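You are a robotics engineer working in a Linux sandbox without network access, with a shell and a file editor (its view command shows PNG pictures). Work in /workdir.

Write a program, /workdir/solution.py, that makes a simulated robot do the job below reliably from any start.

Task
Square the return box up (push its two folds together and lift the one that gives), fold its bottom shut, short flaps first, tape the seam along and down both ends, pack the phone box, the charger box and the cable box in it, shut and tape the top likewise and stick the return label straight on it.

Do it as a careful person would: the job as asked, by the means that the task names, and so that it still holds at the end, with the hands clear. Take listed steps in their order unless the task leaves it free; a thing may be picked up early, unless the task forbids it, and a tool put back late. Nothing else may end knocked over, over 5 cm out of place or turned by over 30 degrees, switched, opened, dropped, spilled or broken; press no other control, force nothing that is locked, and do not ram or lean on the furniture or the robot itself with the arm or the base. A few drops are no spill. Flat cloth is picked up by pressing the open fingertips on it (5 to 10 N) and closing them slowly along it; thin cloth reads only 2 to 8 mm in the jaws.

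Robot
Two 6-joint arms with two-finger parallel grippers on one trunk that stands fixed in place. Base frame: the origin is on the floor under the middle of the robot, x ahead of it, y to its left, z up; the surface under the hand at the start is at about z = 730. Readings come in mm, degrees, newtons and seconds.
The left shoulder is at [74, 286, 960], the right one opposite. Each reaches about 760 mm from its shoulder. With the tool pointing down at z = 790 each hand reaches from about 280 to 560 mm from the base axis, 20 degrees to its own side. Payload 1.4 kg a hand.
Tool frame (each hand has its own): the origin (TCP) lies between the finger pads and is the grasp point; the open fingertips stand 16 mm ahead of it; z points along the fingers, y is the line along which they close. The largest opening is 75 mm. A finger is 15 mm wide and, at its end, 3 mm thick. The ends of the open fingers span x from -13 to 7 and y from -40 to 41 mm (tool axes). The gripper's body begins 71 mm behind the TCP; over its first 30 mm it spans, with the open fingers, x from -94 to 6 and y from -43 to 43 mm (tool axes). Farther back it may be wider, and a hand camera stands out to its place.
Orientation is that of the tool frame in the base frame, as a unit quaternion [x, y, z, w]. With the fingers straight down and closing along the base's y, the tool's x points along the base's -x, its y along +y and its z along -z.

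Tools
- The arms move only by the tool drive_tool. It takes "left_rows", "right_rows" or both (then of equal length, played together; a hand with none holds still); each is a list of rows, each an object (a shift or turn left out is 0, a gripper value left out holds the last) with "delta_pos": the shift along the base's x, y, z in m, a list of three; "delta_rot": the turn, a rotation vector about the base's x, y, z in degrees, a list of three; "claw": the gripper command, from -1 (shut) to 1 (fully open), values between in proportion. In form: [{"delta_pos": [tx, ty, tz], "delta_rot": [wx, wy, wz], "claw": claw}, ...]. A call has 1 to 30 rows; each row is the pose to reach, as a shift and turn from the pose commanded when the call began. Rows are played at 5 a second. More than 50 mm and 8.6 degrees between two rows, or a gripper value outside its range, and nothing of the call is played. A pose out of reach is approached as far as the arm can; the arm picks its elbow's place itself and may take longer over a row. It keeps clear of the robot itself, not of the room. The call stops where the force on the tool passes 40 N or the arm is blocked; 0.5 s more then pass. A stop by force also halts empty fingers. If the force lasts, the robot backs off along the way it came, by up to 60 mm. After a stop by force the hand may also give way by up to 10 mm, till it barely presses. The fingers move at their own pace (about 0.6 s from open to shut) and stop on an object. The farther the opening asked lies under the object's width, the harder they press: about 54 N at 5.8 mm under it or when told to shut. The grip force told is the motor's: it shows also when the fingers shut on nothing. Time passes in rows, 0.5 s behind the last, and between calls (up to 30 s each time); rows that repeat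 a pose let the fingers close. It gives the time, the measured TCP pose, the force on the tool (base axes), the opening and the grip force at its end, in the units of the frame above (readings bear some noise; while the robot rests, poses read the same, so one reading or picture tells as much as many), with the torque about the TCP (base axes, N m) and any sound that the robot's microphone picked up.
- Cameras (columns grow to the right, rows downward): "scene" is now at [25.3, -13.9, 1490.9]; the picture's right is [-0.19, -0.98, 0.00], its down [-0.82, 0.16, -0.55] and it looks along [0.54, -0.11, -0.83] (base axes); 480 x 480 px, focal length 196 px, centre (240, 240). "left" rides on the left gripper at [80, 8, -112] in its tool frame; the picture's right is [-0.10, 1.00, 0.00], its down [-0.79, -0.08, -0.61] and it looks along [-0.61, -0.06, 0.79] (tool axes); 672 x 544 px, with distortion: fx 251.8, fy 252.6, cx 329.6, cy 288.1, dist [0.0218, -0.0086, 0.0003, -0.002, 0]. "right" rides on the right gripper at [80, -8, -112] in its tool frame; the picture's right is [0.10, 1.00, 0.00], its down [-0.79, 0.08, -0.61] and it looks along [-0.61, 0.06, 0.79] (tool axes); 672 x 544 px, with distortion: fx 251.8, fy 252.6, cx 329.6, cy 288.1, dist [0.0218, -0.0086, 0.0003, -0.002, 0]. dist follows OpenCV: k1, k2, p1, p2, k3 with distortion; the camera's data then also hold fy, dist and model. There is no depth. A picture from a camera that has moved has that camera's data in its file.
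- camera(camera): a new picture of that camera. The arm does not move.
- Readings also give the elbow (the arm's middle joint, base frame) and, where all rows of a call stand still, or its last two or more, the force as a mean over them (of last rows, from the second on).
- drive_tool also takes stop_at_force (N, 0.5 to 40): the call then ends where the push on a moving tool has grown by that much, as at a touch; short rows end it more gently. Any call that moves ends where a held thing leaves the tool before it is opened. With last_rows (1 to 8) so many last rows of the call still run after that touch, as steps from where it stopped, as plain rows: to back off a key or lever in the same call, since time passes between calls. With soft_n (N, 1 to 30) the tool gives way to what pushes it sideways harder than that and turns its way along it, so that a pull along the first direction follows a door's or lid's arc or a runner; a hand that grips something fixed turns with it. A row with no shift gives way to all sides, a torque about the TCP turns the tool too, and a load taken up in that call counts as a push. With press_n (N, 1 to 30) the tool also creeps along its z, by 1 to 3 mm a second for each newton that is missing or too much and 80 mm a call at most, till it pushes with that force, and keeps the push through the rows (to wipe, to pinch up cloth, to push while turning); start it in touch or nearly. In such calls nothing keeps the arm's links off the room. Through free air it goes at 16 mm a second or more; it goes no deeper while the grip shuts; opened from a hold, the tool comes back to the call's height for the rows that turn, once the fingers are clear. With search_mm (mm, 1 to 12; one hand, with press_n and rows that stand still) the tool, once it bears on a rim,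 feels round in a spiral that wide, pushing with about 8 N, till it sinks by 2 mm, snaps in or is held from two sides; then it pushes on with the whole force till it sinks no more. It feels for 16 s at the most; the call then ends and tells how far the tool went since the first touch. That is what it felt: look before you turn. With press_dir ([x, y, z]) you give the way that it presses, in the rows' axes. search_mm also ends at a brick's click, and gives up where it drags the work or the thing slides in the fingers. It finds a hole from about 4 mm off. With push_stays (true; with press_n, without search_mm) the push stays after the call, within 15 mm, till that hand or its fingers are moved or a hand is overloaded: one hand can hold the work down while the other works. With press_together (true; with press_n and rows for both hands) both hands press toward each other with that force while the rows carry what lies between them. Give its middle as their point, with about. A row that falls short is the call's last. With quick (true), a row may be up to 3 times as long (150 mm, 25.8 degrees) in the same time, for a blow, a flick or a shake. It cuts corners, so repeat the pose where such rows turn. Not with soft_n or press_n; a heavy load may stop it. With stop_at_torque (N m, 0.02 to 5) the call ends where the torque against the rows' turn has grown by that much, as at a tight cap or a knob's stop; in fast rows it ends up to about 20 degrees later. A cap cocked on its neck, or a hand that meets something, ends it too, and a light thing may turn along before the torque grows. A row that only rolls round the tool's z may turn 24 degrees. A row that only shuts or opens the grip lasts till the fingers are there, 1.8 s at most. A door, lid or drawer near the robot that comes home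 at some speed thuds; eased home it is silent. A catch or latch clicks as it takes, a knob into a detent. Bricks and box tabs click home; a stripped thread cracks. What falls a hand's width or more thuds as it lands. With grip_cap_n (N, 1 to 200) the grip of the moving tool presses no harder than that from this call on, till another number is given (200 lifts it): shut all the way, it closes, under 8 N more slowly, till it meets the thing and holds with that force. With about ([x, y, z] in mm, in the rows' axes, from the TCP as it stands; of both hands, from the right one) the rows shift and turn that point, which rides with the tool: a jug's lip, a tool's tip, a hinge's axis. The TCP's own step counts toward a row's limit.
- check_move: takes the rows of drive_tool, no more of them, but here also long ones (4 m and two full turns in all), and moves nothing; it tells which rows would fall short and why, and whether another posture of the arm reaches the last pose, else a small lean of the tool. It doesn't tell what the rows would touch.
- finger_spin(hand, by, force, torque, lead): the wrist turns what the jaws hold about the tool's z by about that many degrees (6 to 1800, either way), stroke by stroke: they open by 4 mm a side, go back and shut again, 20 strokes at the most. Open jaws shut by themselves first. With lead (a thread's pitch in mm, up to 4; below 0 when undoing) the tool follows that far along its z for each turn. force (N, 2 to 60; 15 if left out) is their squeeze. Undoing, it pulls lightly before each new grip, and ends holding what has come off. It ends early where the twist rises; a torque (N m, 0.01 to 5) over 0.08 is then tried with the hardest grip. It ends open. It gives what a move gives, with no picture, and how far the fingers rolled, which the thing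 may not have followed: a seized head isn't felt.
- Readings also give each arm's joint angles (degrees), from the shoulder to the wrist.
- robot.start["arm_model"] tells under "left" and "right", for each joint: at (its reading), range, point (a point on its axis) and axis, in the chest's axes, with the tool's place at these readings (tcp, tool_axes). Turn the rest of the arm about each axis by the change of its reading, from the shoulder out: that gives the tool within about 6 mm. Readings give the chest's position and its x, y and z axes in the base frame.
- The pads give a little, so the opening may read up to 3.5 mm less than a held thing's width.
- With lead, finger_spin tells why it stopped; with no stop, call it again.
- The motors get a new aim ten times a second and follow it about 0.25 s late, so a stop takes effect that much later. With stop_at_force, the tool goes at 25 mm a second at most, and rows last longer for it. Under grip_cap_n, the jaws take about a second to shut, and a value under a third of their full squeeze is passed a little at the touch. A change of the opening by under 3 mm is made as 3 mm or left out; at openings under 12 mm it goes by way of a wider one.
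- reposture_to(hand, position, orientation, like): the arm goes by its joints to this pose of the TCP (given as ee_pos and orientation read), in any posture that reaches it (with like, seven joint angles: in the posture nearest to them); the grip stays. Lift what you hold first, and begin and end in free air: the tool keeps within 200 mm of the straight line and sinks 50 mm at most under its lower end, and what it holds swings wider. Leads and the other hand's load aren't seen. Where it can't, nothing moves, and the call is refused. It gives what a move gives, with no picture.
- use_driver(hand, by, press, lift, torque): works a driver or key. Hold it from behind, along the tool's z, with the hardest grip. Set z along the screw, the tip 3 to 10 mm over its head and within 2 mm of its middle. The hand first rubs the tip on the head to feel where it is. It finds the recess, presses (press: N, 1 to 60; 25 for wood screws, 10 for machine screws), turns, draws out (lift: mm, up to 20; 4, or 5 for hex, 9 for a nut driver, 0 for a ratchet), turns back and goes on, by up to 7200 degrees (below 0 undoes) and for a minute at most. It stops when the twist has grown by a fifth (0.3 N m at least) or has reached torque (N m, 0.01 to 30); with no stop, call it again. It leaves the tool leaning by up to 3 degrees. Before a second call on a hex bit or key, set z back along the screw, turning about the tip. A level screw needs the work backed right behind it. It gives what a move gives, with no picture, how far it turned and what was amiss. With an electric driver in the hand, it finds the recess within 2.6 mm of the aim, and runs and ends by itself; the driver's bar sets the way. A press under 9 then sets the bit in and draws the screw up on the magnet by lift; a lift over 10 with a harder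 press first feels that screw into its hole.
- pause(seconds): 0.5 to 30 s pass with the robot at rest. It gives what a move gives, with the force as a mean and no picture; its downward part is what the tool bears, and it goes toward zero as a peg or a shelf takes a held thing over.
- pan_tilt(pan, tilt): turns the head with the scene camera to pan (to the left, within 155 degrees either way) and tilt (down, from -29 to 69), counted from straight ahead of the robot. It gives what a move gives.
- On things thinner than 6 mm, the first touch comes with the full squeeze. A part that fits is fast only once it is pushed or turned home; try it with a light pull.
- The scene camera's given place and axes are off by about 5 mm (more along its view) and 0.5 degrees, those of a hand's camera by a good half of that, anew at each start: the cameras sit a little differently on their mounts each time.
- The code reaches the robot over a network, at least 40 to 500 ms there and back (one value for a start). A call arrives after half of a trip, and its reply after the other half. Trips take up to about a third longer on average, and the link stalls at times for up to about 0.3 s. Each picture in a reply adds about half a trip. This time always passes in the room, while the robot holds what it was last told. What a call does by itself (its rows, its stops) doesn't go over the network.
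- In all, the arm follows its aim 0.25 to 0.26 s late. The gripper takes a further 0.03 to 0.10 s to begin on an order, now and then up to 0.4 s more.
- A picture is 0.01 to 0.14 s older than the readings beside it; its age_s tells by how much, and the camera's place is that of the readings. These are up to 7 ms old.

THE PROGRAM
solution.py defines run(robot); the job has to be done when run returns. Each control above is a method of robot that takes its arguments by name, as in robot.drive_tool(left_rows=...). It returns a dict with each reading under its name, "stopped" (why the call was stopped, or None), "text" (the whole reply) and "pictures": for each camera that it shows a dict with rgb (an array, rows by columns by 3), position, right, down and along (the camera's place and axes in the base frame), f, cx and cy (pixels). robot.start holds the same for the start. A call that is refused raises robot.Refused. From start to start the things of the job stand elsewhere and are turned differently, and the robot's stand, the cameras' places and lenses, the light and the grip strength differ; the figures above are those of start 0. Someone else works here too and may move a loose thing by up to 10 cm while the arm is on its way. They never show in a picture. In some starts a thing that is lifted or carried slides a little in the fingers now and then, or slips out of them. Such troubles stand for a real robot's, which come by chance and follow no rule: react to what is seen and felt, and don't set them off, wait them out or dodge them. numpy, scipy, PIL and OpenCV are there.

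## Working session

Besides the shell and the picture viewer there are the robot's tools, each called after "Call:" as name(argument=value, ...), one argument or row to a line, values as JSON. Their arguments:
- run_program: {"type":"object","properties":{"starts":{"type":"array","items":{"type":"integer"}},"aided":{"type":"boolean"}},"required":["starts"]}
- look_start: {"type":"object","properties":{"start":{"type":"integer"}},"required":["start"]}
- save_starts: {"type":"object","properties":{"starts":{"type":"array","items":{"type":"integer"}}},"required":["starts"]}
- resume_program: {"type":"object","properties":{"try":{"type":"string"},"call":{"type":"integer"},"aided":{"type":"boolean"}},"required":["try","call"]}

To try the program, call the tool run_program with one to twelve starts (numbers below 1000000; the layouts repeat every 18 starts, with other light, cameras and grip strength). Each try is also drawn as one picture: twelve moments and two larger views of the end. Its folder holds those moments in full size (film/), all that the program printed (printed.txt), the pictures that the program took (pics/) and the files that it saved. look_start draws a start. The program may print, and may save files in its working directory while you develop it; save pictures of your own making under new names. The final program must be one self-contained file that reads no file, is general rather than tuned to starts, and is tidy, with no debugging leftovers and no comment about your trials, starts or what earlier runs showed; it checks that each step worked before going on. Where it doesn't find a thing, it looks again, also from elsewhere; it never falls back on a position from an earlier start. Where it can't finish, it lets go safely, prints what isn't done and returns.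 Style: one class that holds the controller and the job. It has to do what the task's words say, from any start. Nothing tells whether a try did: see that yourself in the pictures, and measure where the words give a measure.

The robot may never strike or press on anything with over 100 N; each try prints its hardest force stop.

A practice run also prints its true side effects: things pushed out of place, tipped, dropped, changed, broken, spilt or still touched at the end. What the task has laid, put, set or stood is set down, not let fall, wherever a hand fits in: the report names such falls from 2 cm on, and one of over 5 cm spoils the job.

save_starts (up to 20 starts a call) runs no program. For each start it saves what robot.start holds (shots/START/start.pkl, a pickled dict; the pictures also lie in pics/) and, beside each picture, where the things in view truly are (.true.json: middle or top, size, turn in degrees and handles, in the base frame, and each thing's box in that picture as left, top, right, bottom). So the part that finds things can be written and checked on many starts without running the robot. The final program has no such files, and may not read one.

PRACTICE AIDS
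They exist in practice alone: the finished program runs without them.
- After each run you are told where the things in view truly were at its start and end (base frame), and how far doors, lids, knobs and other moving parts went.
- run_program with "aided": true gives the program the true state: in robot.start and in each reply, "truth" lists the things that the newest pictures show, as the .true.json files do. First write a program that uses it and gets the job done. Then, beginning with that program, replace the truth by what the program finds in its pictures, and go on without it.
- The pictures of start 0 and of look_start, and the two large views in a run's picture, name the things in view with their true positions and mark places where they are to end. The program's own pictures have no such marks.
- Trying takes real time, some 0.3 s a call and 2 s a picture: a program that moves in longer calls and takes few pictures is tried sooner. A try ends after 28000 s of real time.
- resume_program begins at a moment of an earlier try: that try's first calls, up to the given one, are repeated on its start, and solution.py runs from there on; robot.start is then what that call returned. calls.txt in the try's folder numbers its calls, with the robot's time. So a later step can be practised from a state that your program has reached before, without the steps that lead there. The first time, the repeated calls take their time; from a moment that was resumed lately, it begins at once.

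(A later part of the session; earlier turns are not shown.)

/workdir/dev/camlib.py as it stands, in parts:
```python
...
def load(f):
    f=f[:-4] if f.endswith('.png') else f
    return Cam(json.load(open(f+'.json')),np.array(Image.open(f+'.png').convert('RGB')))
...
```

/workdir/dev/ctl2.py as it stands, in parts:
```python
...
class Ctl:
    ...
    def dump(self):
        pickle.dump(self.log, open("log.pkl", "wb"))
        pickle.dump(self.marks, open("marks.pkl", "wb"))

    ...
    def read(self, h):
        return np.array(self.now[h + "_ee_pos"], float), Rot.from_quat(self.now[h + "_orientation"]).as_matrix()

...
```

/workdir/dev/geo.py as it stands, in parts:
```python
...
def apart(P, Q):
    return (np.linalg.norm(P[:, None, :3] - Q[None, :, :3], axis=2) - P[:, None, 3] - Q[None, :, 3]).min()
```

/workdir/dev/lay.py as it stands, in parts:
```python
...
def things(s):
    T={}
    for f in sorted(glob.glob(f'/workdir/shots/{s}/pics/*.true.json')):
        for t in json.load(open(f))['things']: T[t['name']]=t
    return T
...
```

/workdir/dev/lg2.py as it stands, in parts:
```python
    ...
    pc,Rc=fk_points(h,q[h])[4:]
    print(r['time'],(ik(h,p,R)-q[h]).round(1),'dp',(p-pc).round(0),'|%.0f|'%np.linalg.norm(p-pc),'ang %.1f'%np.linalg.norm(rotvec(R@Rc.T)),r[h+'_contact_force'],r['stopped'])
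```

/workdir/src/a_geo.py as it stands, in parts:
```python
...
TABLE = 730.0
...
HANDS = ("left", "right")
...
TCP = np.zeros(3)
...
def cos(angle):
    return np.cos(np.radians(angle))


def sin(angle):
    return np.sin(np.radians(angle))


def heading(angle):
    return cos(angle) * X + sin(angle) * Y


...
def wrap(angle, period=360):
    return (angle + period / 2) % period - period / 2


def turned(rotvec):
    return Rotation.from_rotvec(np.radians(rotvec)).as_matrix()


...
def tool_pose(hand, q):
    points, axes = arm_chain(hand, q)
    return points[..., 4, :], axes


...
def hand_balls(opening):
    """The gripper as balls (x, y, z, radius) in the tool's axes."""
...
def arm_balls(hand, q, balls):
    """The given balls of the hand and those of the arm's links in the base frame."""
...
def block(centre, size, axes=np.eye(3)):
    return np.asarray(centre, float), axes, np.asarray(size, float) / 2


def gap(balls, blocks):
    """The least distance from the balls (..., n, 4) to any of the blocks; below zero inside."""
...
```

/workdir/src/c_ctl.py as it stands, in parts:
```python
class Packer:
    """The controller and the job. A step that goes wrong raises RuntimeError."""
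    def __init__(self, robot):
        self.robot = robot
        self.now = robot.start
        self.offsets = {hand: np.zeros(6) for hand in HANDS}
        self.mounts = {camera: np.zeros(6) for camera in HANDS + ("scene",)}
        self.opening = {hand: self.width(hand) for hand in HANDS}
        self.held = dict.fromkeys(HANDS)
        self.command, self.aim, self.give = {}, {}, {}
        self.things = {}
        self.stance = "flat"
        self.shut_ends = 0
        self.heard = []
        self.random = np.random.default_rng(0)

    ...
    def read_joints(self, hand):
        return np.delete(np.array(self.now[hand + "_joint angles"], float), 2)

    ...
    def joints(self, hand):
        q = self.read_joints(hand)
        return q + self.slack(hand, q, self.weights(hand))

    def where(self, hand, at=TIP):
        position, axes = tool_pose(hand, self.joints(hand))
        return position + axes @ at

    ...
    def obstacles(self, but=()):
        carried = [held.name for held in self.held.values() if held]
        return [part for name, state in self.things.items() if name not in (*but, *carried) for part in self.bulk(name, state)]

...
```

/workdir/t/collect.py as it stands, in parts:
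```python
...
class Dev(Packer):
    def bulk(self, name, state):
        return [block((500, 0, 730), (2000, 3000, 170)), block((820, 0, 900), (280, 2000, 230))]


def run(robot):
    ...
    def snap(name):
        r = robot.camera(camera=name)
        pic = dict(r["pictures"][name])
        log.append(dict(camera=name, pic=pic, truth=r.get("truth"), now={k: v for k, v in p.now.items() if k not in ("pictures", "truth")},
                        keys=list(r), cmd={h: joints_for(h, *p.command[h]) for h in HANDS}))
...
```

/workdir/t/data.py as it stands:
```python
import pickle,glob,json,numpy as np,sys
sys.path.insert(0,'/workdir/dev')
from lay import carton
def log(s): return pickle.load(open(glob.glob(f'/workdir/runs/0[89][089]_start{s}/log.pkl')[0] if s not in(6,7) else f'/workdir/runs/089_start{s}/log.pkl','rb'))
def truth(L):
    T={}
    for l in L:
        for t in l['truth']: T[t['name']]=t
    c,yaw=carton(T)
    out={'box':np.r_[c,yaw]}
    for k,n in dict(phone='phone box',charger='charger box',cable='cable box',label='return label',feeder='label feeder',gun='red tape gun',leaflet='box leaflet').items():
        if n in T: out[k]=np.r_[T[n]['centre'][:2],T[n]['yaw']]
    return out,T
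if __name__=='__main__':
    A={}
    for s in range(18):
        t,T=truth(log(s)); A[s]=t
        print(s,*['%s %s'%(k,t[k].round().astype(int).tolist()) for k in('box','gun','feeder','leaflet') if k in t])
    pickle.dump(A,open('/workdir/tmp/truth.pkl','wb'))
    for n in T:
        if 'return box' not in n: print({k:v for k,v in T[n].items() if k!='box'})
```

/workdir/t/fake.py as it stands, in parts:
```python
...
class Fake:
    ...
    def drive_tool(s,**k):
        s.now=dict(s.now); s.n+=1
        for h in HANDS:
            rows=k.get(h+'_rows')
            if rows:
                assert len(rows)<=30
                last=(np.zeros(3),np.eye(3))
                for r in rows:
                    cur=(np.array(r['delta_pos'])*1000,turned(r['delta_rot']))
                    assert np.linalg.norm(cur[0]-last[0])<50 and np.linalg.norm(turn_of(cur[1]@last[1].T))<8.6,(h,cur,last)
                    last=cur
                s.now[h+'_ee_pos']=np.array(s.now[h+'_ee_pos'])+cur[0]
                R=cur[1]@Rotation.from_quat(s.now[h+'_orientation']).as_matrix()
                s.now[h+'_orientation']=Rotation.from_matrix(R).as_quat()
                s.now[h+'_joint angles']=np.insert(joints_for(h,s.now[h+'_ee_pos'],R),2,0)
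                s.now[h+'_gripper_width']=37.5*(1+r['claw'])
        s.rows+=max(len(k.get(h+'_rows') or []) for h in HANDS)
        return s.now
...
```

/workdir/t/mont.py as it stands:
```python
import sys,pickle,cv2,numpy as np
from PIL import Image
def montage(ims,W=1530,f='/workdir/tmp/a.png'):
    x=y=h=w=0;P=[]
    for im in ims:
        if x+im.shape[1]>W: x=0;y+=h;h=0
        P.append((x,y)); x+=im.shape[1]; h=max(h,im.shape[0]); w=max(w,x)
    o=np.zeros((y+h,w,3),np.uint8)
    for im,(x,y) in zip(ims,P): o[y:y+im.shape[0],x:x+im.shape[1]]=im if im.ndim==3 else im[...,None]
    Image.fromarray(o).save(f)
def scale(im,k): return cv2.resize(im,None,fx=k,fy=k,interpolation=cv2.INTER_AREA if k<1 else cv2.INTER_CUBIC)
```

```bash
cd /workdir/src && cat > b_things.py <<'EOF'


# ---------------------------------------------------------------- the things
ITEMS = {"phone": np.array([138, 58, 30.0]), "charger": np.array([70, 50, 34.0]), "cable": np.array([85, 46, 26.0])}
LABEL_HEIGHT = 805.0
# How a thing differs from the table in log(red / green), log(blue / green) and log(green), scaled to about one.
COLOURS = {"box": (1.8, -1.8, 0), "phone": (0, 0, 3.5), "label": (0, 0, 3.5), "leaflet": (2, -2, 3), "charger": (-1.6, 1.6, 0),
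           "cable": (0.5, -1.2, 0), "gun": (1.6, 1.6, 0)}
FLAPS = ("left", "right", "near", "far")


def placed(parts, origin, axes):
    return [(origin + axes @ centre, axes @ turn, half) for centre, turn, half in parts]


def board(start, along, length, across, width, outward):
    """A panel of card, from the middle of one edge of its inner face."""
    return block(start + along * length / 2 + 2 * outward, (length, width, 4), np.column_stack([along, across, outward]))


def box_parts(skew, flaps, far_end):
    """The box about its middle: x along the long walls, z toward the end whose flaps are given."""
    short, slant = cos(skew) * X + sin(skew) * Y, sin(skew) * X - cos(skew) * Y
    walls = [(-95 * X, -slant, short, 140, 42), (95 * X, slant, short, 140, 42), (-70 * short, -Y, X, 190, 46), (70 * short, Y, X, 190, 46)]
    parts = [board(middle - height * Z, Z, 2 * height, across, width, out) for middle, out, across, width, height in walls]
    for end, angles in ((Z, flaps), (-Z, [far_end] * 4)):
        for (middle, out, across, width, height), angle in zip(walls, angles):
            along, outward = cos(angle) * end - sin(angle) * out, cos(angle) * out + sin(angle) * end
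            parts.append(board(middle + 2 * (out - outward) + height * end, along, 70, across, width - 2, outward))
    return parts


def gun_parts(whole):
    """The tape gun about its middle, lying on its side: its red handle and hub, or all of it."""
    handle = [block((-92, -17, 0), (122, 22, 34))]
    if whole:
        return handle + [block((32, 8.5, 0), (100, 100, 58), turned(angle * Z)) for angle in (0, 45)] + [block((115, -38, 0), (76, 50, 58))]
    return handle + [block((32, 8.5, 27), (72, 19.3, 1), turned(angle * Z)) for angle in range(0, 180, 30)]


def shape(name, whole):
    """Blocks about the place on the table under a thing: what shows of it in its colour, or all of it."""
    if name == "gun":
        return placed(gun_parts(whole), 29 * Z, np.eye(3))
    if name == "leaflet":
        return [block((0, -29, 132), (420, 3, 297), turned(-27 * X))]
    if name == "label":
        return [block((0, 0, 75), (76, 114, 0.4))] + [block((0, 26, 37), (120, 118, 74))] * whole
    size = ITEMS[name]
    return [block(size[2] * Z, (*size[:2], 0.4))] if name == "phone" and not whole else [block(size[2] / 2 * Z, size)]


# ---------------------------------------------------------------- pictures
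def project(view, eye, points):
    """Pixels of points for a camera at eye (position, axes)."""
    local = (points - eye[0]) @ eye[1]
    depth = np.maximum(local[..., 2], 1.0)
    x, y = np.clip(local[..., 0] / depth, -2, 2), np.clip(local[..., 1] / depth, -2, 2)
    k1, k2, p1, p2 = view.dist[:4]
    r = x * x + y * y
    gain = 1 + k1 * r + k2 * np.minimum(r, 4) ** 2
    return np.stack([x * gain + 2 * p1 * x * y + p2 * (r + 2 * x * x), y * gain + p1 * (r + 2 * y * y) + 2 * p2 * x * y], -1) * view.focal + view.centre


def sample(image, pixels):
    """The image at the pixels; NaN outside of it."""
    flat = pixels.reshape(-1, 2).astype(np.float32)
    padded = np.concatenate([flat, np.zeros((-len(flat) % 1024 or 1024, 2), np.float32)]).reshape(-1, 1024, 2)
    values = cv2.remap(image, padded, None, cv2.INTER_LINEAR, borderValue=(np.nan,) * 3)
    return values.reshape(-1, *image.shape[2:])[:len(flat)].reshape(pixels.shape[:-1] + image.shape[2:])


def first_hits(origin, points, parts):
    """For each point and part, how far past the point the ray to it enters the part; inf if it never does."""
    centres, axes, halves = map(np.array, zip(*parts))
    distance = np.linalg.norm(points - origin, axis=1, keepdims=True)
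    ray = np.einsum("nk,mkj->nmj", (points - origin) / distance, axes) + 1e-12
    start = np.einsum("mk,mkj->mj", origin - centres, axes)
    a, b = (-halves - start) / ray, (halves - start) / ray
    enter, leave = np.minimum(a, b).max(-1), np.maximum(a, b).min(-1)
    return np.where((enter < leave) & (enter > 0), enter - distance, np.inf)


def outline(parts, others, origin, spacing):
    """Points where the parts stand out against what is behind them, seen from origin, spacing radians apart."""
    owner, local, along = [], [], []
    for index, (centre, axes, half) in enumerate(parts):
        seen_from = (origin - centre) @ axes
        for a in np.flatnonzero(half > 6):
            b, c = (a + 1) % 3, (a + 2) % 3
            for signs in itertools.product((-1, 1), repeat=2):
                if (signs[0] * seen_from[b] > half[b]) != (signs[1] * seen_from[c] > half[c]):
                    count = 2 + int(2 * half[a] * np.hypot(seen_from[b], seen_from[c]) / (seen_from @ seen_from) / spacing)
                    edge = np.empty((count, 3))
                    edge[:, a], edge[:, [b, c]] = np.linspace(-1, 1, 2 * count + 1)[1::2] * (half[a] - 2), signs * half[[b, c]]
                    owner, local, along = owner + [index] * count, local + list(edge), along + [axes[:, a]] * count
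    marks = SimpleNamespace(owner=np.array(owner), local=np.array(local))
    points = points_of(marks, parts)
    out = np.cross(points - origin, along)
    out *= np.sign(((points - np.array([part[0] for part in parts])[owner]) * out).sum(1))[:, None] / np.linalg.norm(out, axis=1, keepdims=True)
    behind = first_hits(origin, points + 4 * out, parts).min(1)
    keep = (first_hits(origin, points, parts + others).min(1) > -1.5) & (behind > 15)
    return SimpleNamespace(owner=marks.owner[keep], local=marks.local[keep], points=points[keep], out=out[keep], outer=np.isinf(behind[keep]))


def points_of(marks, parts):
    centres, axes, _ = map(np.array, zip(*parts))
    return centres[marks.owner] + np.einsum("nij,nj->ni", axes[marks.owner], marks.local)


def contrast(view, name, inner, outer):
    """How much more the inner pixels look like the thing than the outer ones, up to 1; NaN where unseen."""
    return np.clip((sample(view.tones, inner) - sample(view.tones, outer)) @ COLOURS[name], -0.5, 1)


def find_edges(view, name, pixels, normals, outer, reach):
    """How far along each normal the picture shows the edge, and how clear it is (0 to 1)."""
    steps = np.arange(-reach - 1.5, reach + 1.6, 0.5)
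    line = pixels[:, None] + steps[:, None] * normals[:, None]
    colour, tone = sample(view.rgb, line), sample(view.tones, line) @ COLOURS[name]
    slope = np.linalg.norm(colour[:, 4:-2] - colour[:, 2:-4], axis=-1) / (colour[:, 3:-3].sum(-1) + 60)
    likely = np.where(outer[:, None], np.clip(1.6 * (tone[:, :-6] - tone[:, 6:]), 0.02, 1), 0.5)
    slope, steps, rows = np.nan_to_num(slope), steps[3:-3], np.arange(len(pixels))
    peak = np.pad((slope[:, 1:-1] >= slope[:, :-2]) & (slope[:, 1:-1] > slope[:, 2:]), ((0, 0), (1, 1)))
    merit = np.nan_to_num(peak * np.sqrt(slope / 0.02) * likely)
    best = (merit * np.exp(-0.5 * (steps / reach) ** 2)).argmax(1).clip(1, len(steps) - 2)
    before, here, after = (slope[rows, best + i] for i in (-1, 0, 1))
    fine = np.clip(0.25 * (after - before) / np.maximum(2 * here - before - after, 1e-9), -0.25, 0.25)
    return steps[best] + fine, np.where(np.isnan(tone).any(1), np.nan, np.minimum(merit[rows, best], 1))
EOF
cat > d_see.py <<'EOF'

    # ------------------------------------------------------------ where things are
    def box_pose(self, state):
        """Middle and axes of the box; a lying one has its z toward the robot."""
        x, y, yaw, skew = state[:4]
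        u, w = heading(yaw), heading(yaw + 90)
        if self.stance == "lying":
            return np.array([x, y, TABLE + 4 + 70 * sin(skew)]), np.column_stack([u, Z, -w])
        return np.array([x, y, TABLE + (48 if self.bottom_shut else 116)]), np.column_stack([u, w, Z])

    def parts(self, name, whole=False, state=None):
        """The thing as blocks. Its state is x, y and yaw; the box adds its skew and the angles of its four upper flaps."""
        state = self.things[name] if state is None else state
        if name == "box":
            return placed(box_parts(state[3], state[4:], 90 * self.bottom_shut), *self.box_pose(state))
        return placed(shape(name, whole), np.array([*state[:2], TABLE]), turned(state[2] * Z))

    def picture(self, camera):
        """A new view, with the arms blanked out of it."""
        shot = self.robot.camera(camera=camera)["pictures"][camera]
        left, _, right = np.linalg.svd(np.column_stack([shot["right"], shot["down"], shot["along"]]))
        rgb = cv2.GaussianBlur(np.asarray(shot["rgb"], np.float32), (0, 0), 0.7)
        view = SimpleNamespace(camera=camera, position=np.array(shot["position"], float), axes=left @ right, nudge=np.zeros(6), rgb=rgb,
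                               focal=np.array([shot["f"], shot.get("fy", shot["f"])]), centre=np.array([shot["cx"], shot["cy"]]),
                               dist=shot.get("dist", np.zeros(5)))
        if camera in HANDS:
            position, axes = tool_pose(camera, self.read_joints(camera))
            view.position, view.axes = (view.position - position) @ axes, axes.T @ view.axes
            view.joints = self.joints(camera) - self.offsets[camera]
        red, green, blue = np.log(rgb + 3).transpose(2, 0, 1)
        view.tones = np.dstack([red - green, blue - green, green])
        eye, hidden = self.eye(view), np.zeros(green.shape, np.uint8)
        for hand in HANDS:
            balls = arm_balls(hand, self.joints(hand), hand_balls(self.width(hand)))
            depths = (balls[:, :3] - eye[0]) @ eye[1][:, 2]
            for pixel, depth, radius in zip(project(view, eye, balls[:, :3]), depths, balls[:, 3] + (8 if hand == camera else 16)):
                if depth > radius + 15:
                    cv2.circle(hidden, pixel.astype(int), int(shot["f"] * radius / depth), 1, -1)
        view.tones[hidden > 0] = np.nan
        return view

    def eye(self, view):
        """The camera's place and axes, as far as they are known."""
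        error = self.mounts[view.camera] + view.nudge
        position, axes = view.position + view.axes @ error[:3], view.axes @ turned(error[3:])
        if view.camera not in HANDS:
            return position, axes
        tcp, tool = tool_pose(view.camera, view.joints + self.offsets[view.camera])
        return tcp + tool @ position, tool @ axes

    def marks(self, name, view, spacing):
        return outline(self.parts(name), self.obstacles(but=[name]), self.eye(view)[0], spacing / view.focal[0])

    def find(self, name, view, but=()):
        """Search the whole table for a thing that lies on it; its best place, and how well that fits."""
        flat = self.parts(name, state=np.r_[0, 0, 0, 2, np.zeros(4)])
        height = max(centre[2] for centre, _, _ in flat)
        flat = [(centre * [1, 1, 0], axes, half + 30 * np.abs(axes[2])) for centre, axes, half in flat]
        grid = np.stack(np.meshgrid(np.arange(150, 900, 4.0), np.arange(-850, 550, 4.0), height, indexing="ij"), -1)[:, :, 0]
        tones = sample(view.tones, project(view, self.eye(view), grid))
        tone = np.clip((tones - np.nanmedian(tones[30:130, 80:270], axis=(0, 1))) @ COLOURS[name], -0.5, 1)
        taken = gap(np.dstack([grid, np.zeros(tone.shape)])[:, :, None], self.obstacles(but=[name, *but])) < 4
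        tone, size = np.nan_to_num(np.where(taken, 0, tone)), 4 * int(max(np.linalg.norm(centre) + half[:2].max() for centre, _, half in flat) / 4) + 60
        patch = np.stack(np.meshgrid(*[np.arange(-size, size + 1, 4.0)] * 2, 0, 0, indexing="ij"), -1)[:, :, 0]
        best = -np.inf, None
        for yaw in np.arange(-180, 180 if name == "gun" else 0, 7.5):
            away = gap(patch, placed(flat, TCP, turned(yaw * Z)))
            inside, ring = away < 0, (away > 8) & (away < 24)
            fit = cv2.filter2D(tone, -1, inside / inside.sum() - ring / ring.sum(), borderType=cv2.BORDER_CONSTANT)
            if fit.max() > best[0]:
                best = fit.max(), np.array([*grid[np.unravel_index(fit.argmax(), fit.shape)][:2], yaw])
        return best[::-1]

    def seek(self, name, views, reach, swing):
        """Move a thing to where, within reach and swing of its place, its outline fits the views best."""
        state, step = self.things[name], max(reach / 8, 3.0)
        shifts = np.array(list(itertools.product(*[np.arange(-reach, reach + 1, step)] * 2, [0])))
        turns, middle = np.linspace(-swing, swing, 2 * int(swing / 5) + 3), np.array([*state[:2], 0])
        score = np.zeros((len(turns), len(shifts))) - 0.5 * np.linalg.norm(shifts, axis=1) / reach - 0.5 * np.abs(turns[:, None]) / swing
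        for view in views:
            marks, eye = self.marks(name, view, 5 if view.camera == "scene" else 20), self.eye(view)
            pairs = (marks.points + np.array([-1, 1])[:, None, None] * (step + 2) * marks.out)[:, marks.outer] - middle
            for row, turn in zip(score, turns):
                inner, outer = project(view, eye, (pairs @ turned(turn * Z).T + middle)[:, None] + shifts[:, None])
                row += np.nan_to_num(contrast(view, name, inner, outer), nan=0.25).sum(1)
        turn, shift = np.unravel_index(score.argmax(), score.shape)
        state[:3] += *shifts[shift, :2], turns[turn]

    def align(self, view, names):
        """Turn the view's camera till the things' outlines fit it."""
        for span, step in ((7, 1.4), (1.4, 0.7)):
            (position, axes), nods = self.eye(view), np.arange(-span, span + 0.1, step)
            turns = np.array(list(itertools.product(nods, nods, np.linspace(-0.7, 0.7, 5) * span)))
            score = -0.1 * np.linalg.norm(turns, axis=1)
            for name in names:
                marks = self.marks(name, view, 12)
                wide = np.radians(step) * np.linalg.norm(marks.points - position, axis=1, keepdims=True) * marks.out
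                inner, outer = (project(view, (position, axes @ turned(turns)), marks.points + side * wide) for side in (-1, 1))
                score += np.nan_to_num(contrast(view, name, inner, outer), nan=0.25).sum(1)
            view.nudge[3:] += turns[score.argmax()]

    def fit(self, views, spreads, reaches, calibrate=False):
        """Adjust the things, within the spreads given for their states, till their outlines lie on the views' edges.

        With calibrate, the arms' offsets and the cameras' mounts are adjusted too.
        Gives, for each thing and view, the number of outline points that lie on an edge and the number in sight.
        """
        unknown = {name: (self.things[name], self.things[name].copy(), np.array(spread, float)) for name, spread in spreads.items()}
        for index, view in enumerate(views):
            unknown[index] = view.nudge, np.zeros(6), np.repeat([0.5, 0.05] if view.camera == "scene" else [1.2, 0.25], 3)
            if calibrate:
                unknown["mount", view.camera] = self.mounts[view.camera], np.zeros(6), np.repeat([6, 0.6] if view.camera == "scene" else [2.5, 0.3], 3)
            if calibrate and view.camera in HANDS:
                unknown["offset", view.camera] = self.offsets[view.camera], np.zeros(6), np.full(6, 1.6)
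        ends = np.cumsum([len(value) for value, _, _ in unknown.values()])
        slots = {key: slice(end - len(unknown[key][0]), end) for key, end in zip(unknown, ends)}

        def varied(key, function):
            value, results = unknown[key][0], []
            for i in range(len(value)):
                value[i] += 0.01
                results.append(function())
                value[i] -= 0.01
            return results

        for reach in reaches:
            rows, misses, weights, tally = [], [], [], {name: np.zeros((len(views), 2)) for name in spreads}
            shapes = {name: (self.parts(name), varied(name, lambda: self.parts(name))) for name in spreads}
            for index, view in enumerate(views):
                eye, span = self.eye(view), max(1.5, reach / 2) if view.camera == "scene" else reach
                eyes = {key: varied(key, lambda: self.eye(view)) for key in (index, ("mount", view.camera), ("offset", view.camera)) if key in unknown}
                for name, (parts, others) in shapes.items():
                    marks = self.marks(name, view, 3 if view.camera == "scene" else 6)
                    pixels = project(view, eye, marks.points)
                    normals = project(view, eye, marks.points + marks.out) - pixels
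                    tangents = project(view, eye, marks.points + np.cross(marks.out, marks.points - eye[0]) / 300) - pixels
                    tangents /= np.linalg.norm(tangents, axis=1, keepdims=True) + 1e-9
                    normals -= tangents * (normals * tangents).sum(1, keepdims=True)
                    normals /= np.linalg.norm(normals, axis=1, keepdims=True) + 1e-9
                    miss, clear = find_edges(view, name, pixels, normals, marks.outer, span)
                    tally[name][index] = ((clear > 0.3) & (np.abs(miss) < 1.5) & marks.outer).sum(), (~np.isnan(clear) & marks.outer).sum()
                    row = np.zeros((len(pixels), ends[-1]))
                    changed = {key: [project(view, other, marks.points) for other in eyes[key]] for key in eyes}
                    changed[name] = [project(view, eye, points_of(marks, other)) for other in others]
                    for key, results in changed.items():
                        row[:, slots[key]] = ((np.array(results) - pixels) * normals).sum(-1).T / 0.01
                    use = clear > 0.1
                    rows, misses, weights = rows + [row[use]], misses + [np.c_[miss, np.full(len(miss), span)][use]], weights + [clear[use]]
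            rows, (misses, spans), weights = np.vstack(rows), np.vstack(misses).T, np.concatenate(weights)
            off, spread = (np.concatenate([part(*entry) for entry in unknown.values()]) for part in (lambda v, m, s: v - m, lambda v, m, s: s))
            change = np.zeros(ends[-1])
            for scale in (2, 1, 0.5, 0.3, 0.3):
                trust = 0.3 * weights / (1 + ((misses - rows @ change) / (scale * spans)) ** 2) ** 2
                firm = 1 / (spread ** 2 + 0.15 * (off + change) ** 2 + 1e-8)
                change = np.linalg.solve(rows.T @ (rows * trust[:, None]) + np.diag(firm), rows.T @ (trust * misses) - firm * off)
            for key, (value, _, _) in unknown.items():
                value += change[slots[key]]
        return tally
EOF
python3 - <<'EOF'
s=open('/workdir/src/c_ctl.py').read()
s=s.replace('self.stance = "flat"\n        self.shut_ends = 0','self.stance = "lying"\n        self.bottom_shut = False')
s=s.replace('for name, state in self.things.items() if name not in (*but, *carried) for part in self.bulk(name, state)]','for name in self.things if name not in (*but, *carried) for part in self.parts(name, whole=True)]')
open('/workdir/src/c_ctl.py','w').write(s)
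EOF
cd /workdir/t && cat > off.py <<'EOF'
import glob,time,pickle,sys
from data import log,truth
from mont import *
exec(''.join(open(f).read() for f in sorted(glob.glob('/workdir/src/[a-z]_*.py')) if 't_kin' not in f))
np.set_printoptions(suppress=True,linewidth=200,precision=2)
TRUE=pickle.load(open('/workdir/tmp/truth.pkl','rb'))
class Replay:
    def __init__(s,L): s.start=L[0]['now']
    def camera(s,camera): return dict(pictures={camera:s.pic})
def views_of(p,L,idx):
    out=[]
    for i in idx:
        p.now=L[i]['now']; p.robot.pic=L[i]['pic']; out.append(p.picture(L[i]['camera']))
    return out
def overlay(p,view,names):
    im=view.rgb.clip(0,255).astype(np.uint8); im[np.isnan(view.tones[...,0])]//=2
    k=3 if view.camera=='scene' else 1
    im=scale(im,k) if k>1 else im
    for n in names:
        m=p.marks(n,view,3 if k>1 else 6)
        for u,o in zip(project(view,p.eye(view),m.points),m.outer): cv2.circle(im,tuple(((u+.5)*k).astype(int).tolist()),1,(0,255,0) if o else (255,255,0),-1)
    return im[300:1050,300:1300] if k>1 else np.ascontiguousarray(im[::-1,::-1])
def put(p,t):
    for n in ('phone','charger','cable','label','gun','leaflet'):
        if n in t: p.things[n]=t[n].astype(float).copy()
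    p.things['box']=np.r_[t['box'],2,0,0,0,0.]
EOF
cat > t1.py <<'EOF'
exec(open('off.py').read())
for s in range(18):
    L=log(s); p=Packer(Replay(L)); v,=views_of(p,L,[0]); t0=time.time(); o=[]
    for n in ('box','gun','charger','label','phone','cable'):
        st,sc=p.find(n,v); p.things[n]=np.r_[st,2,0,0,0,0] if n=='box' else st
        e=st-TRUE[s].get(n,st); o.append('%s %.2f %3d %3d'%(n[:3],sc,np.hypot(*e[:2]),wrap(e[2],360 if n=='gun' else 180)))
    print(s,' | '.join(o),round(time.time()-t0,1))
EOF
python3 t1.py
```

```text
0 box 0.97  13   0 | gun 0.81  14  -6 | cha 0.85   7   4 | lab 1.19  13  -2 | pho 0.77 488  64 | cab 0.92   9   1 2.2
1 box 0.91   5   2 | gun 0.89  15  -5 | cha 0.86   4   2 | lab 1.29   6  -1 | pho 0.80   5   1 | cab 0.93   3   3 2.3
2 box 0.92   5  -2 | gun 0.84  14 -10 | cha 0.80   7   1 | lab 1.27   8   2 | pho 0.81 515 -68 | cab 0.90  10  -5 2.3
3 box 0.95   6  -1 | gun 0.82  16  -2 | cha 0.82   1  -6 | lab 1.31   4  -3 | pho 0.80 337  26 | cab 0.84   5   0 2.4
4 box 0.97   2   0 | gun 0.91  10  -5 | cha 0.81   9   2 | lab 1.39   8   4 | pho 0.79 222 -78 | cab 0.93   7  -1 2.4
5 box 0.94   5   4 | gun 0.81  14 -13 | cha 0.86   8   0 | lab 1.26   7   0 | pho 0.85 473  78 | cab 0.89   8   0 2.4
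6 box 0.93   7   3 | gun 0.79   6 -11 | cha 0.83  16   1 | lab 1.36  17   0 | pho 0.82 330  12 | cab 0.86  14  -1 2.3
7 box 0.97  13   1 | gun 0.84  22 -10 | cha 0.88   7   0 | lab 1.28  13   2 | pho 0.97 300  24 | cab 0.94   7  -4 2.4
8 box 0.93  11   3 | gun 0.86  14  -7 | cha 0.84  15   4 | lab 1.33  20   2 | pho 0.80 420  57 | cab 0.88  15   1 2.4
9 box 0.97   1  -2 | gun 0.86   8  -5 | cha 0.79 308  76 | lab 1.30   4  -2 | pho 0.84 620 -16 | cab 0.92   5  -1 2.5
10 box 0.96   9   2 | gun 0.80   0   0 | cha 0.84   8  -1 | lab 1.08  11   2 | pho 0.74 777 -24 | cab 0.90  12   0 2.4
11 box 0.99   7   0 | gun 0.85  12  -5 | cha 0.85   8  -1 | lab 1.41  14  -2 | pho 0.97 470  58 | cab 0.89  14  -1 2.4
12 box 0.92   6   5 | gun 0.85  17  -9 | cha 0.87   3  -2 | lab 1.37   6  -2 | pho 0.90 396  17 | cab 0.93   6   2 2.4
13 box 0.94   6   3 | gun 0.86   6  -8 | cha 0.82   7  -3 | lab 1.32   8  -1 | pho 0.72 495 -86 | cab 0.90   4  -2 2.5
14 box 0.97   3   2 | gun 0.77  13 -12 | cha 0.82   6   2 | lab 1.32   4   0 | pho 0.85 747 -81 | cab 0.94   5   1 2.4
15 box 0.97   5   0 | gun 0.79  17  -5 | cha 0.87   1  -3 | lab 1.31   5   0 | pho 0.82 776 -61 | cab 0.90   5   1 2.2
16 box 0.97   7   0 | gun 0.81   6  -9 | cha 0.86   8  -5 | lab 1.34   6   4 | pho 0.81 1053   3 | cab 0.91   5   1 2.4
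17 box 0.97  14   2 | gun 0.87  17  -2 | cha 0.80  13  -1 | lab 1.36  14   2 | pho 0.90 308  31 | cab 0.92  16  -1 2.4
```

```bash
cd /workdir/t && cat > t2.py <<'EOF'
exec(open('off.py').read())
ims=[]
for s,idx in ((9,[0,18,19,20]),(5,[0,18,20,22])):
    L=log(s); p=Packer(Replay(L)); V=views_of(p,L,idx); put(p,TRUE[s]); N=['box','phone','charger','cable','label']
    for v in V: p.align(v,N)
    p.fit(V,{n:[1e-3]*len(p.things[n]) for n in N},(8,5,3,2),True)
    ims+=[scale(overlay(p,v,list(p.things))[(slice(0,620),slice(0,1000)) if v.camera=='scene' else (slice(100,544),slice(0,672))],.76) for v in V]
montage([ims[i] for i in(0,4,1,2,3,5,6,7)],1540)
EOF
python3 t2.py
```

```text
(no output)
```

View /workdir/tmp/a.png

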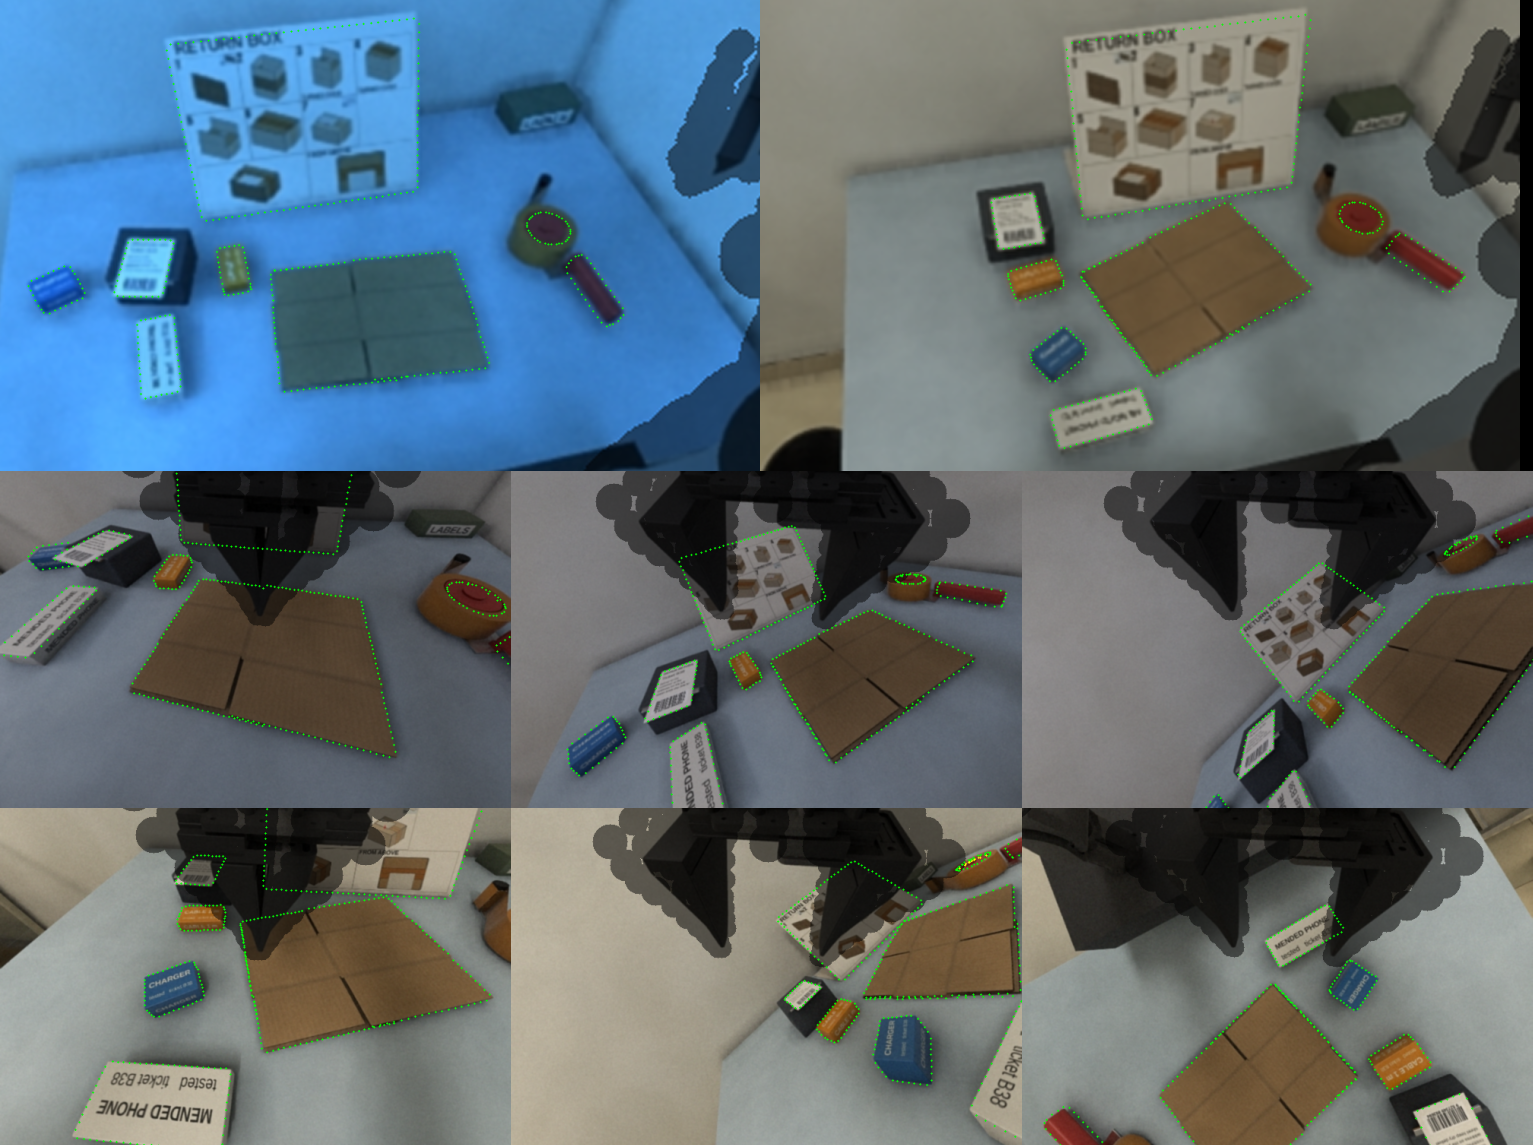

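```bash
cd /workdir/src && python3 - <<'EOF'
s=open('d_see.py').read()
a=s.index("        tones = sample(view.tones, project(view, self.eye(view), grid))")
b=s.index("    def seek(")
s=s[:a]+'''        tones = self.against_table(view, grid)
        taken = gap(np.dstack([grid, np.zeros(grid.shape[:2])])[:, :, None], self.obstacles(but=[name, *but])) < 4
        tone = np.nan_to_num(np.clip(tones @ COLOURS[name], -0.5, 1) * ~taken)
        clutter = tone if name in ("label", "gun") else np.nan_to_num(np.maximum(tone, np.clip(np.linalg.norm(tones * (5, 5, 1), axis=-1) - 0.4, 0, 0.7)) * ~taken)
        size = 4 * int(max(np.linalg.norm(centre) + half[:2].max() for centre, _, half in flat) / 4) + 60
        patch = np.stack(np.meshgrid(*[np.arange(-size, size + 1, 4.0)] * 2, 0, 0, indexing="ij"), -1)[:, :, 0]
        best = -np.inf, None
        for yaw in np.arange(-180, 180 if name == "gun" else 0, 7.5):
            away = gap(patch, placed(flat, TCP, turned(yaw * Z)))
            inside, ring = away < 0, (away > 10) & (away < 30)
            fit = cv2.filter2D(tone, -1, inside / inside.sum()) - cv2.filter2D(clutter, -1, ring / ring.sum())
            if fit.max() > best[0]:
                best = fit.max(), np.array([*grid[np.unravel_index(fit.argmax(), fit.shape)][:2], yaw])
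        return best[::-1]

    def against_table(self, view, points):
        """The view's tones at the points, less that of the bare table."""
        middle = np.array(list(itertools.product(range(250, 680, 15), range(-500, 200, 15), [TABLE])))
        table, tones = (sample(view.tones, project(view, self.eye(view), where)) for where in (middle, points))
        return tones - np.nanmedian(table, axis=0)

'''+s[b:]
s=s.replace("        state[:3] += *shifts[shift, :2], turns[turn]\n","        state[:3] += *shifts[shift, :2], turns[turn]\n        return score.max()\n")
open('d_see.py','w').write(s)
s=open('b_things.py').read()
s=s.replace('"leaflet": (2, -2, 3)','"leaflet": (1, -1, 4)').replace('(420, 3, 297), turned(-27 * X)','(420, 3, 295), turned(-26 * X)').replace("(0, -29, 132)","(0, -31, 132)")
open('b_things.py','w').write(s)
EOF
cd ../t; cat > t1.py <<'EOF'
exec(open('off.py').read())
for s in range(18):
    L=log(s); p=Packer(Replay(L)); v,=views_of(p,L,[0]); t0=time.time(); o=[]
    tr=[]
    for a in itertools.product((600,800),(-400,-200,0,200)):
        p.things['leaflet']=np.array([*a,-90.]); p.seek('leaflet',[v],110,15); tr.append((p.seek('leaflet',[v],30,6),p.things['leaflet']))
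    tr.sort(key=lambda t:-t[0]); p.things['leaflet']=tr[0][1]; o.append('%d %d %s'%(tr[0][0],max(t[0] for t in tr if np.abs(t[1]-tr[0][1]).max()>30),(tr[0][1]-TRUE[s]['leaflet']).round()))
    for n in ('box','gun','label','charger','phone','cable'):
        st,sc=p.find(n,v); p.things[n]=np.r_[st,2,0,0,0,0] if n=='box' else st
        e=st-TRUE[s].get(n,st); o.append('%s %.2f %2d %2d'%(n[:3],sc,np.hypot(*e[:2]),wrap(e[2],360 if n=='gun' else 180)))
    print(s,'|'.join(o))
EOF
python3 t1.py
```

```text
0 35 22 [-8.  7.  3.]|box 0.95 13  0|gun 0.87 14 -6|lab 1.11 13 -2|cha 0.88 11 -3|pho 0.43 10 -3|cab 0.93  9  1
1 37 20 [ 3. 10. -0.]|box 0.79  5  2|gun 0.91 15 -5|lab 1.22  6 -1|cha 0.88  4  2|pho 0.60  6  1|cab 0.95  3  3
2 48 30 [12.  0. -1.]|box 0.80  9  5|gun 0.87 14 -10|lab 1.19  8  2|cha 0.84  7  1|pho 0.51  9  0|cab 0.90 10 -5
3 36 22 [20.  9. -1.]|box 0.93  2 -1|gun 0.85 16 -2|lab 1.25  4  4|cha 0.83  1  1|pho 0.48  6 -4|cab 0.86  5  8
4 37 23 [7. 6. 2.]|box 0.96  2  0|gun 0.94  7 -5|lab 1.36  8  4|cha 0.83  9  2|pho 0.56  8 -3|cab 0.94  7 -1
5 42 26 [10.  6.  0.]|box 0.94  5 -2|gun 0.85 14 -13|lab 1.24  7  0|cha 0.88  8  0|pho 0.54  3 -4|cab 0.90  8 -8
6 33 30 [17. -6.  0.]|box 0.94  7  3|gun 0.83  6 -11|lab 1.32 17  0|cha 0.85 16  1|pho 0.49 16 -3|cab 0.88 14  6
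7 44 27 [-6.  5. -0.]|box 0.95 13  1|gun 0.87 22 -10|lab 1.20 13  2|cha 0.90  7  0|pho 0.43 296 24|cab 0.94  7 -4
8 41 25 [16. -2.  1.]|box 0.94 11  3|gun 0.89 14 -7|lab 1.24 16  2|cha 0.86 15 -3|pho 0.46 17 -3|cab 0.89 15  1
9 42 33 [8. 1. 2.]|box 0.94  1 -2|gun 0.91  8 -5|lab 1.22  1 -2|cha 0.81  5 -88|pho 0.48  2 -1|cab 0.90  5 -1
10 48 28 [-0. 17.  1.]|box 0.90  9  2|gun 0.86  0  0|lab 1.03 11  2|cha 0.86  8 -1|pho 0.49  8 -2|cab 0.91 12  0
11 40 26 [14.  6. -1.]|box 0.98  7  0|gun 0.89 12 -5|lab 1.34 14 -2|cha 0.86  8 -1|pho 0.39 470 65|cab 0.91 13 -1
12 52 24 [15.  7. -3.]|box 0.92  6  5|gun 0.90 13 -9|lab 1.31  6 -2|cha 0.88  3 -2|pho 0.38 146 69|cab 0.94  6  2
13 32 19 [ 5. -4.  1.]|box 0.95  6  3|gun 0.90  6 -8|lab 1.27  6 -1|cha 0.83  4  4|pho 0.34 489 -78|cab 0.87  9  5
14 33 24 [8. 5. 2.]|box 0.96  3  2|gun 0.83 13 -12|lab 1.27  4  0|cha 0.86  6  2|pho 0.45 762 -21|cab 0.95  5  1
15 39 22 [2. 8. 0.]|box 0.95  5  0|gun 0.82 17 -5|lab 1.20  5  0|cha 0.89  1 -3|pho 0.44 818 -61|cab 0.91  5  9
16 35 22 [14. -4. -2.]|box 0.95  7  0|gun 0.86  6 -9|lab 1.23  6 -3|cha 0.88  5 -5|pho 0.55 1081 -34|cab 0.91  5  1
17 43 29 [20. -5.  1.]|box 0.95 14  2|gun 0.90 17 -2|lab 1.33 14  2|cha 0.84 13 -1|pho 0.41 308 39|cab 0.92 14 -1
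```

```bash
cd /workdir/t; cat > t3.py <<'EOF'
exec(open('off.py').read())
# per-view camera poses against the true things
out=[]
for s in range(18):
    L=log(s); p=Packer(Replay(L)); put(p,TRUE[s]); N=['box','phone','charger','cable','label']
    V=views_of(p,L,range(25))
    for v in V[1:]: p.align(v,N)
    t=p.fit(V,{n:[.5,.5,.4]+[1e-3]*(len(p.things[n])-3) for n in N},(8,5,3,2,2),True)
    T=sum(t.values())
    for v,l,tt in zip(V[1:],L[1:],T[1:]):
        out.append(dict(s=s,h=v.camera,view=l['view'],q=np.delete(l['now'][v.camera+'_joint angles'],2),eye=p.eye(v),nudge=v.nudge.copy(),mount=(v.position,v.axes),tally=tt,cmd=l['cmd'][v.camera],F=l['now'][v.camera+'_contact_force']))
    nd=np.array([v.nudge for v in V[1:]])
    print(s,'inl %.2f min %.2f'%(T[:,0].sum()/T[:,1].sum(),(T[:,0]/T[:,1]).min()),'nudge',np.sqrt((nd**2).mean(0)),'L',p.offsets['left'].round(1),'mL',p.mounts['left'].round(1))
pickle.dump(out,open('/workdir/tmp/eyes.pkl','wb'))
EOF
time python3 t3.py
```

```text
0 inl 0.92 min 0.77 nudge [0.38 0.38 0.35 0.16 0.09 0.09] L [ 0.4 -0.9 -0.3 -0.   1.  -2.4] mL [ 0.6 -1.5 -2.8  0.1 -0.1 -0. ]
1 inl 0.84 min 0.45 nudge [0.81 2.79 1.09 0.49 0.22 0.18] L [-0.8  0.3 -2.2  3.5 -0.5  0.7] mL [-1.1 -5.2  1.1  0.1  0.3  0.2]
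2 inl 0.89 min 0.71 nudge [0.54 0.6  0.42 0.2  0.15 0.16] L [-0.8 -0.1 -1.6  2.2 -1.2 -4.1] mL [-0.  -2.1  5.2  0.3 -0.1  0. ]
3 inl 0.89 min 0.77 nudge [0.54 0.62 0.63 0.3  0.2  0.13] L [-1.   0.2 -1.9  4.2 -0.5 -1.5] mL [-1.4 -1.9  6.7  0.1 -0.   0.1]
4 inl 0.91 min 0.76 nudge [0.47 0.63 0.43 0.26 0.18 0.12] L [-0.2 -0.5 -1.   1.5  0.4  1.3] mL [-1.6 -2.7 -0.2  0.4 -0.1 -0.1]
5 inl 0.92 min 0.81 nudge [0.41 0.6  0.44 0.2  0.12 0.13] L [ 0.6 -0.9 -0.3  0.2  2.3  0. ] mL [ 1.  -0.2  6.6  0.1  0.1  0. ]
6 inl 0.88 min 0.77 nudge [0.41 0.5  0.51 0.19 0.12 0.09] L [ 0.4 -0.1 -1.4  1.5  1.8  0.5] mL [-1.3 -2.9  6.5  0.2 -0.   0. ]
7 inl 0.93 min 0.85 nudge [0.44 0.49 0.53 0.14 0.15 0.11] L [-0.7  0.  -1.5  1.8 -1.3 -0.9] mL [1.2 1.8 0.  0.1 0.2 0.2]
8 inl 0.90 min 0.75 nudge [0.76 0.84 0.63 0.36 0.26 0.13] L [-0.7  1.2 -3.9  6.5  1.5 -1.5] mL [ 0.4 -4.4  6.2  0.4  0.   0.1]
9 inl 0.88 min 0.79 nudge [0.82 0.88 0.63 0.34 0.26 0.19] L [-0.8  0.6 -2.3  4.  -0.4 -0. ] mL [-2.3 -6.4  7.   0.3 -0.2 -0.1]
10 inl 0.90 min 0.76 nudge [0.82 1.17 0.47 0.28 0.19 0.15] L [ 0.5 -1.5  0.6 -2.5  0.2  0.5] mL [ 0.6 -2.2 -2.9  0.  -0.  -0.1]
11 inl 0.90 min 0.70 nudge [0.51 0.71 0.45 0.18 0.14 0.16] L [ 0.3 -1.5  0.8 -1.8  0.5  1.5] mL [-0.1 -0.8  5.2  0.1  0.1 -0. ]
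12 inl 0.89 min 0.75 nudge [0.58 0.71 0.58 0.22 0.16 0.13] L [ 1.9 -1.   0.1 -1.9  2.9 -5.7] mL [ 0.7  0.4 -8.7  0.   0.1  0.2]
13 inl 0.90 min 0.69 nudge [0.33 0.46 0.44 0.16 0.14 0.12] L [ 0.4 -0.7 -0.6  0.5  1.5  1.8] mL [ 4.8 -2.   2.2  0.1  0.3  0. ]
14 inl 0.91 min 0.80 nudge [0.43 0.72 0.34 0.18 0.17 0.1 ] L [ 0.2  0.2 -1.8  2.3  1.9  3.4] mL [-2.4  0.3  5.4 -0.  -0.1 -0.1]
15 inl 0.93 min 0.47 nudge [0.57 0.65 0.45 0.16 0.17 0.09] L [-0.8 -0.1 -1.3  2.  -0.7  2.8] mL [-2.  -0.3 -1.1 -0.1  0.   0. ]
16 inl 0.84 min 0.61 nudge [1.38 1.66 1.99 0.38 0.21 0.21] L [-1.1  1.1 -3.1  4.2 -0.9 -2. ] mL [ 2.  -1.6  2.  -0.1  0.   0. ]
17 inl 0.93 min 0.79 nudge [0.48 0.68 0.55 0.21 0.15 0.1 ] L [ 0.5 -0.8 -0.6  0.2  1.6  0.4] mL [-0.9  1.1 -3.5 -0.2 -0.1 -0.1]
real	1m10.321s
user	1m20.210s
sys	0m0.556s
```

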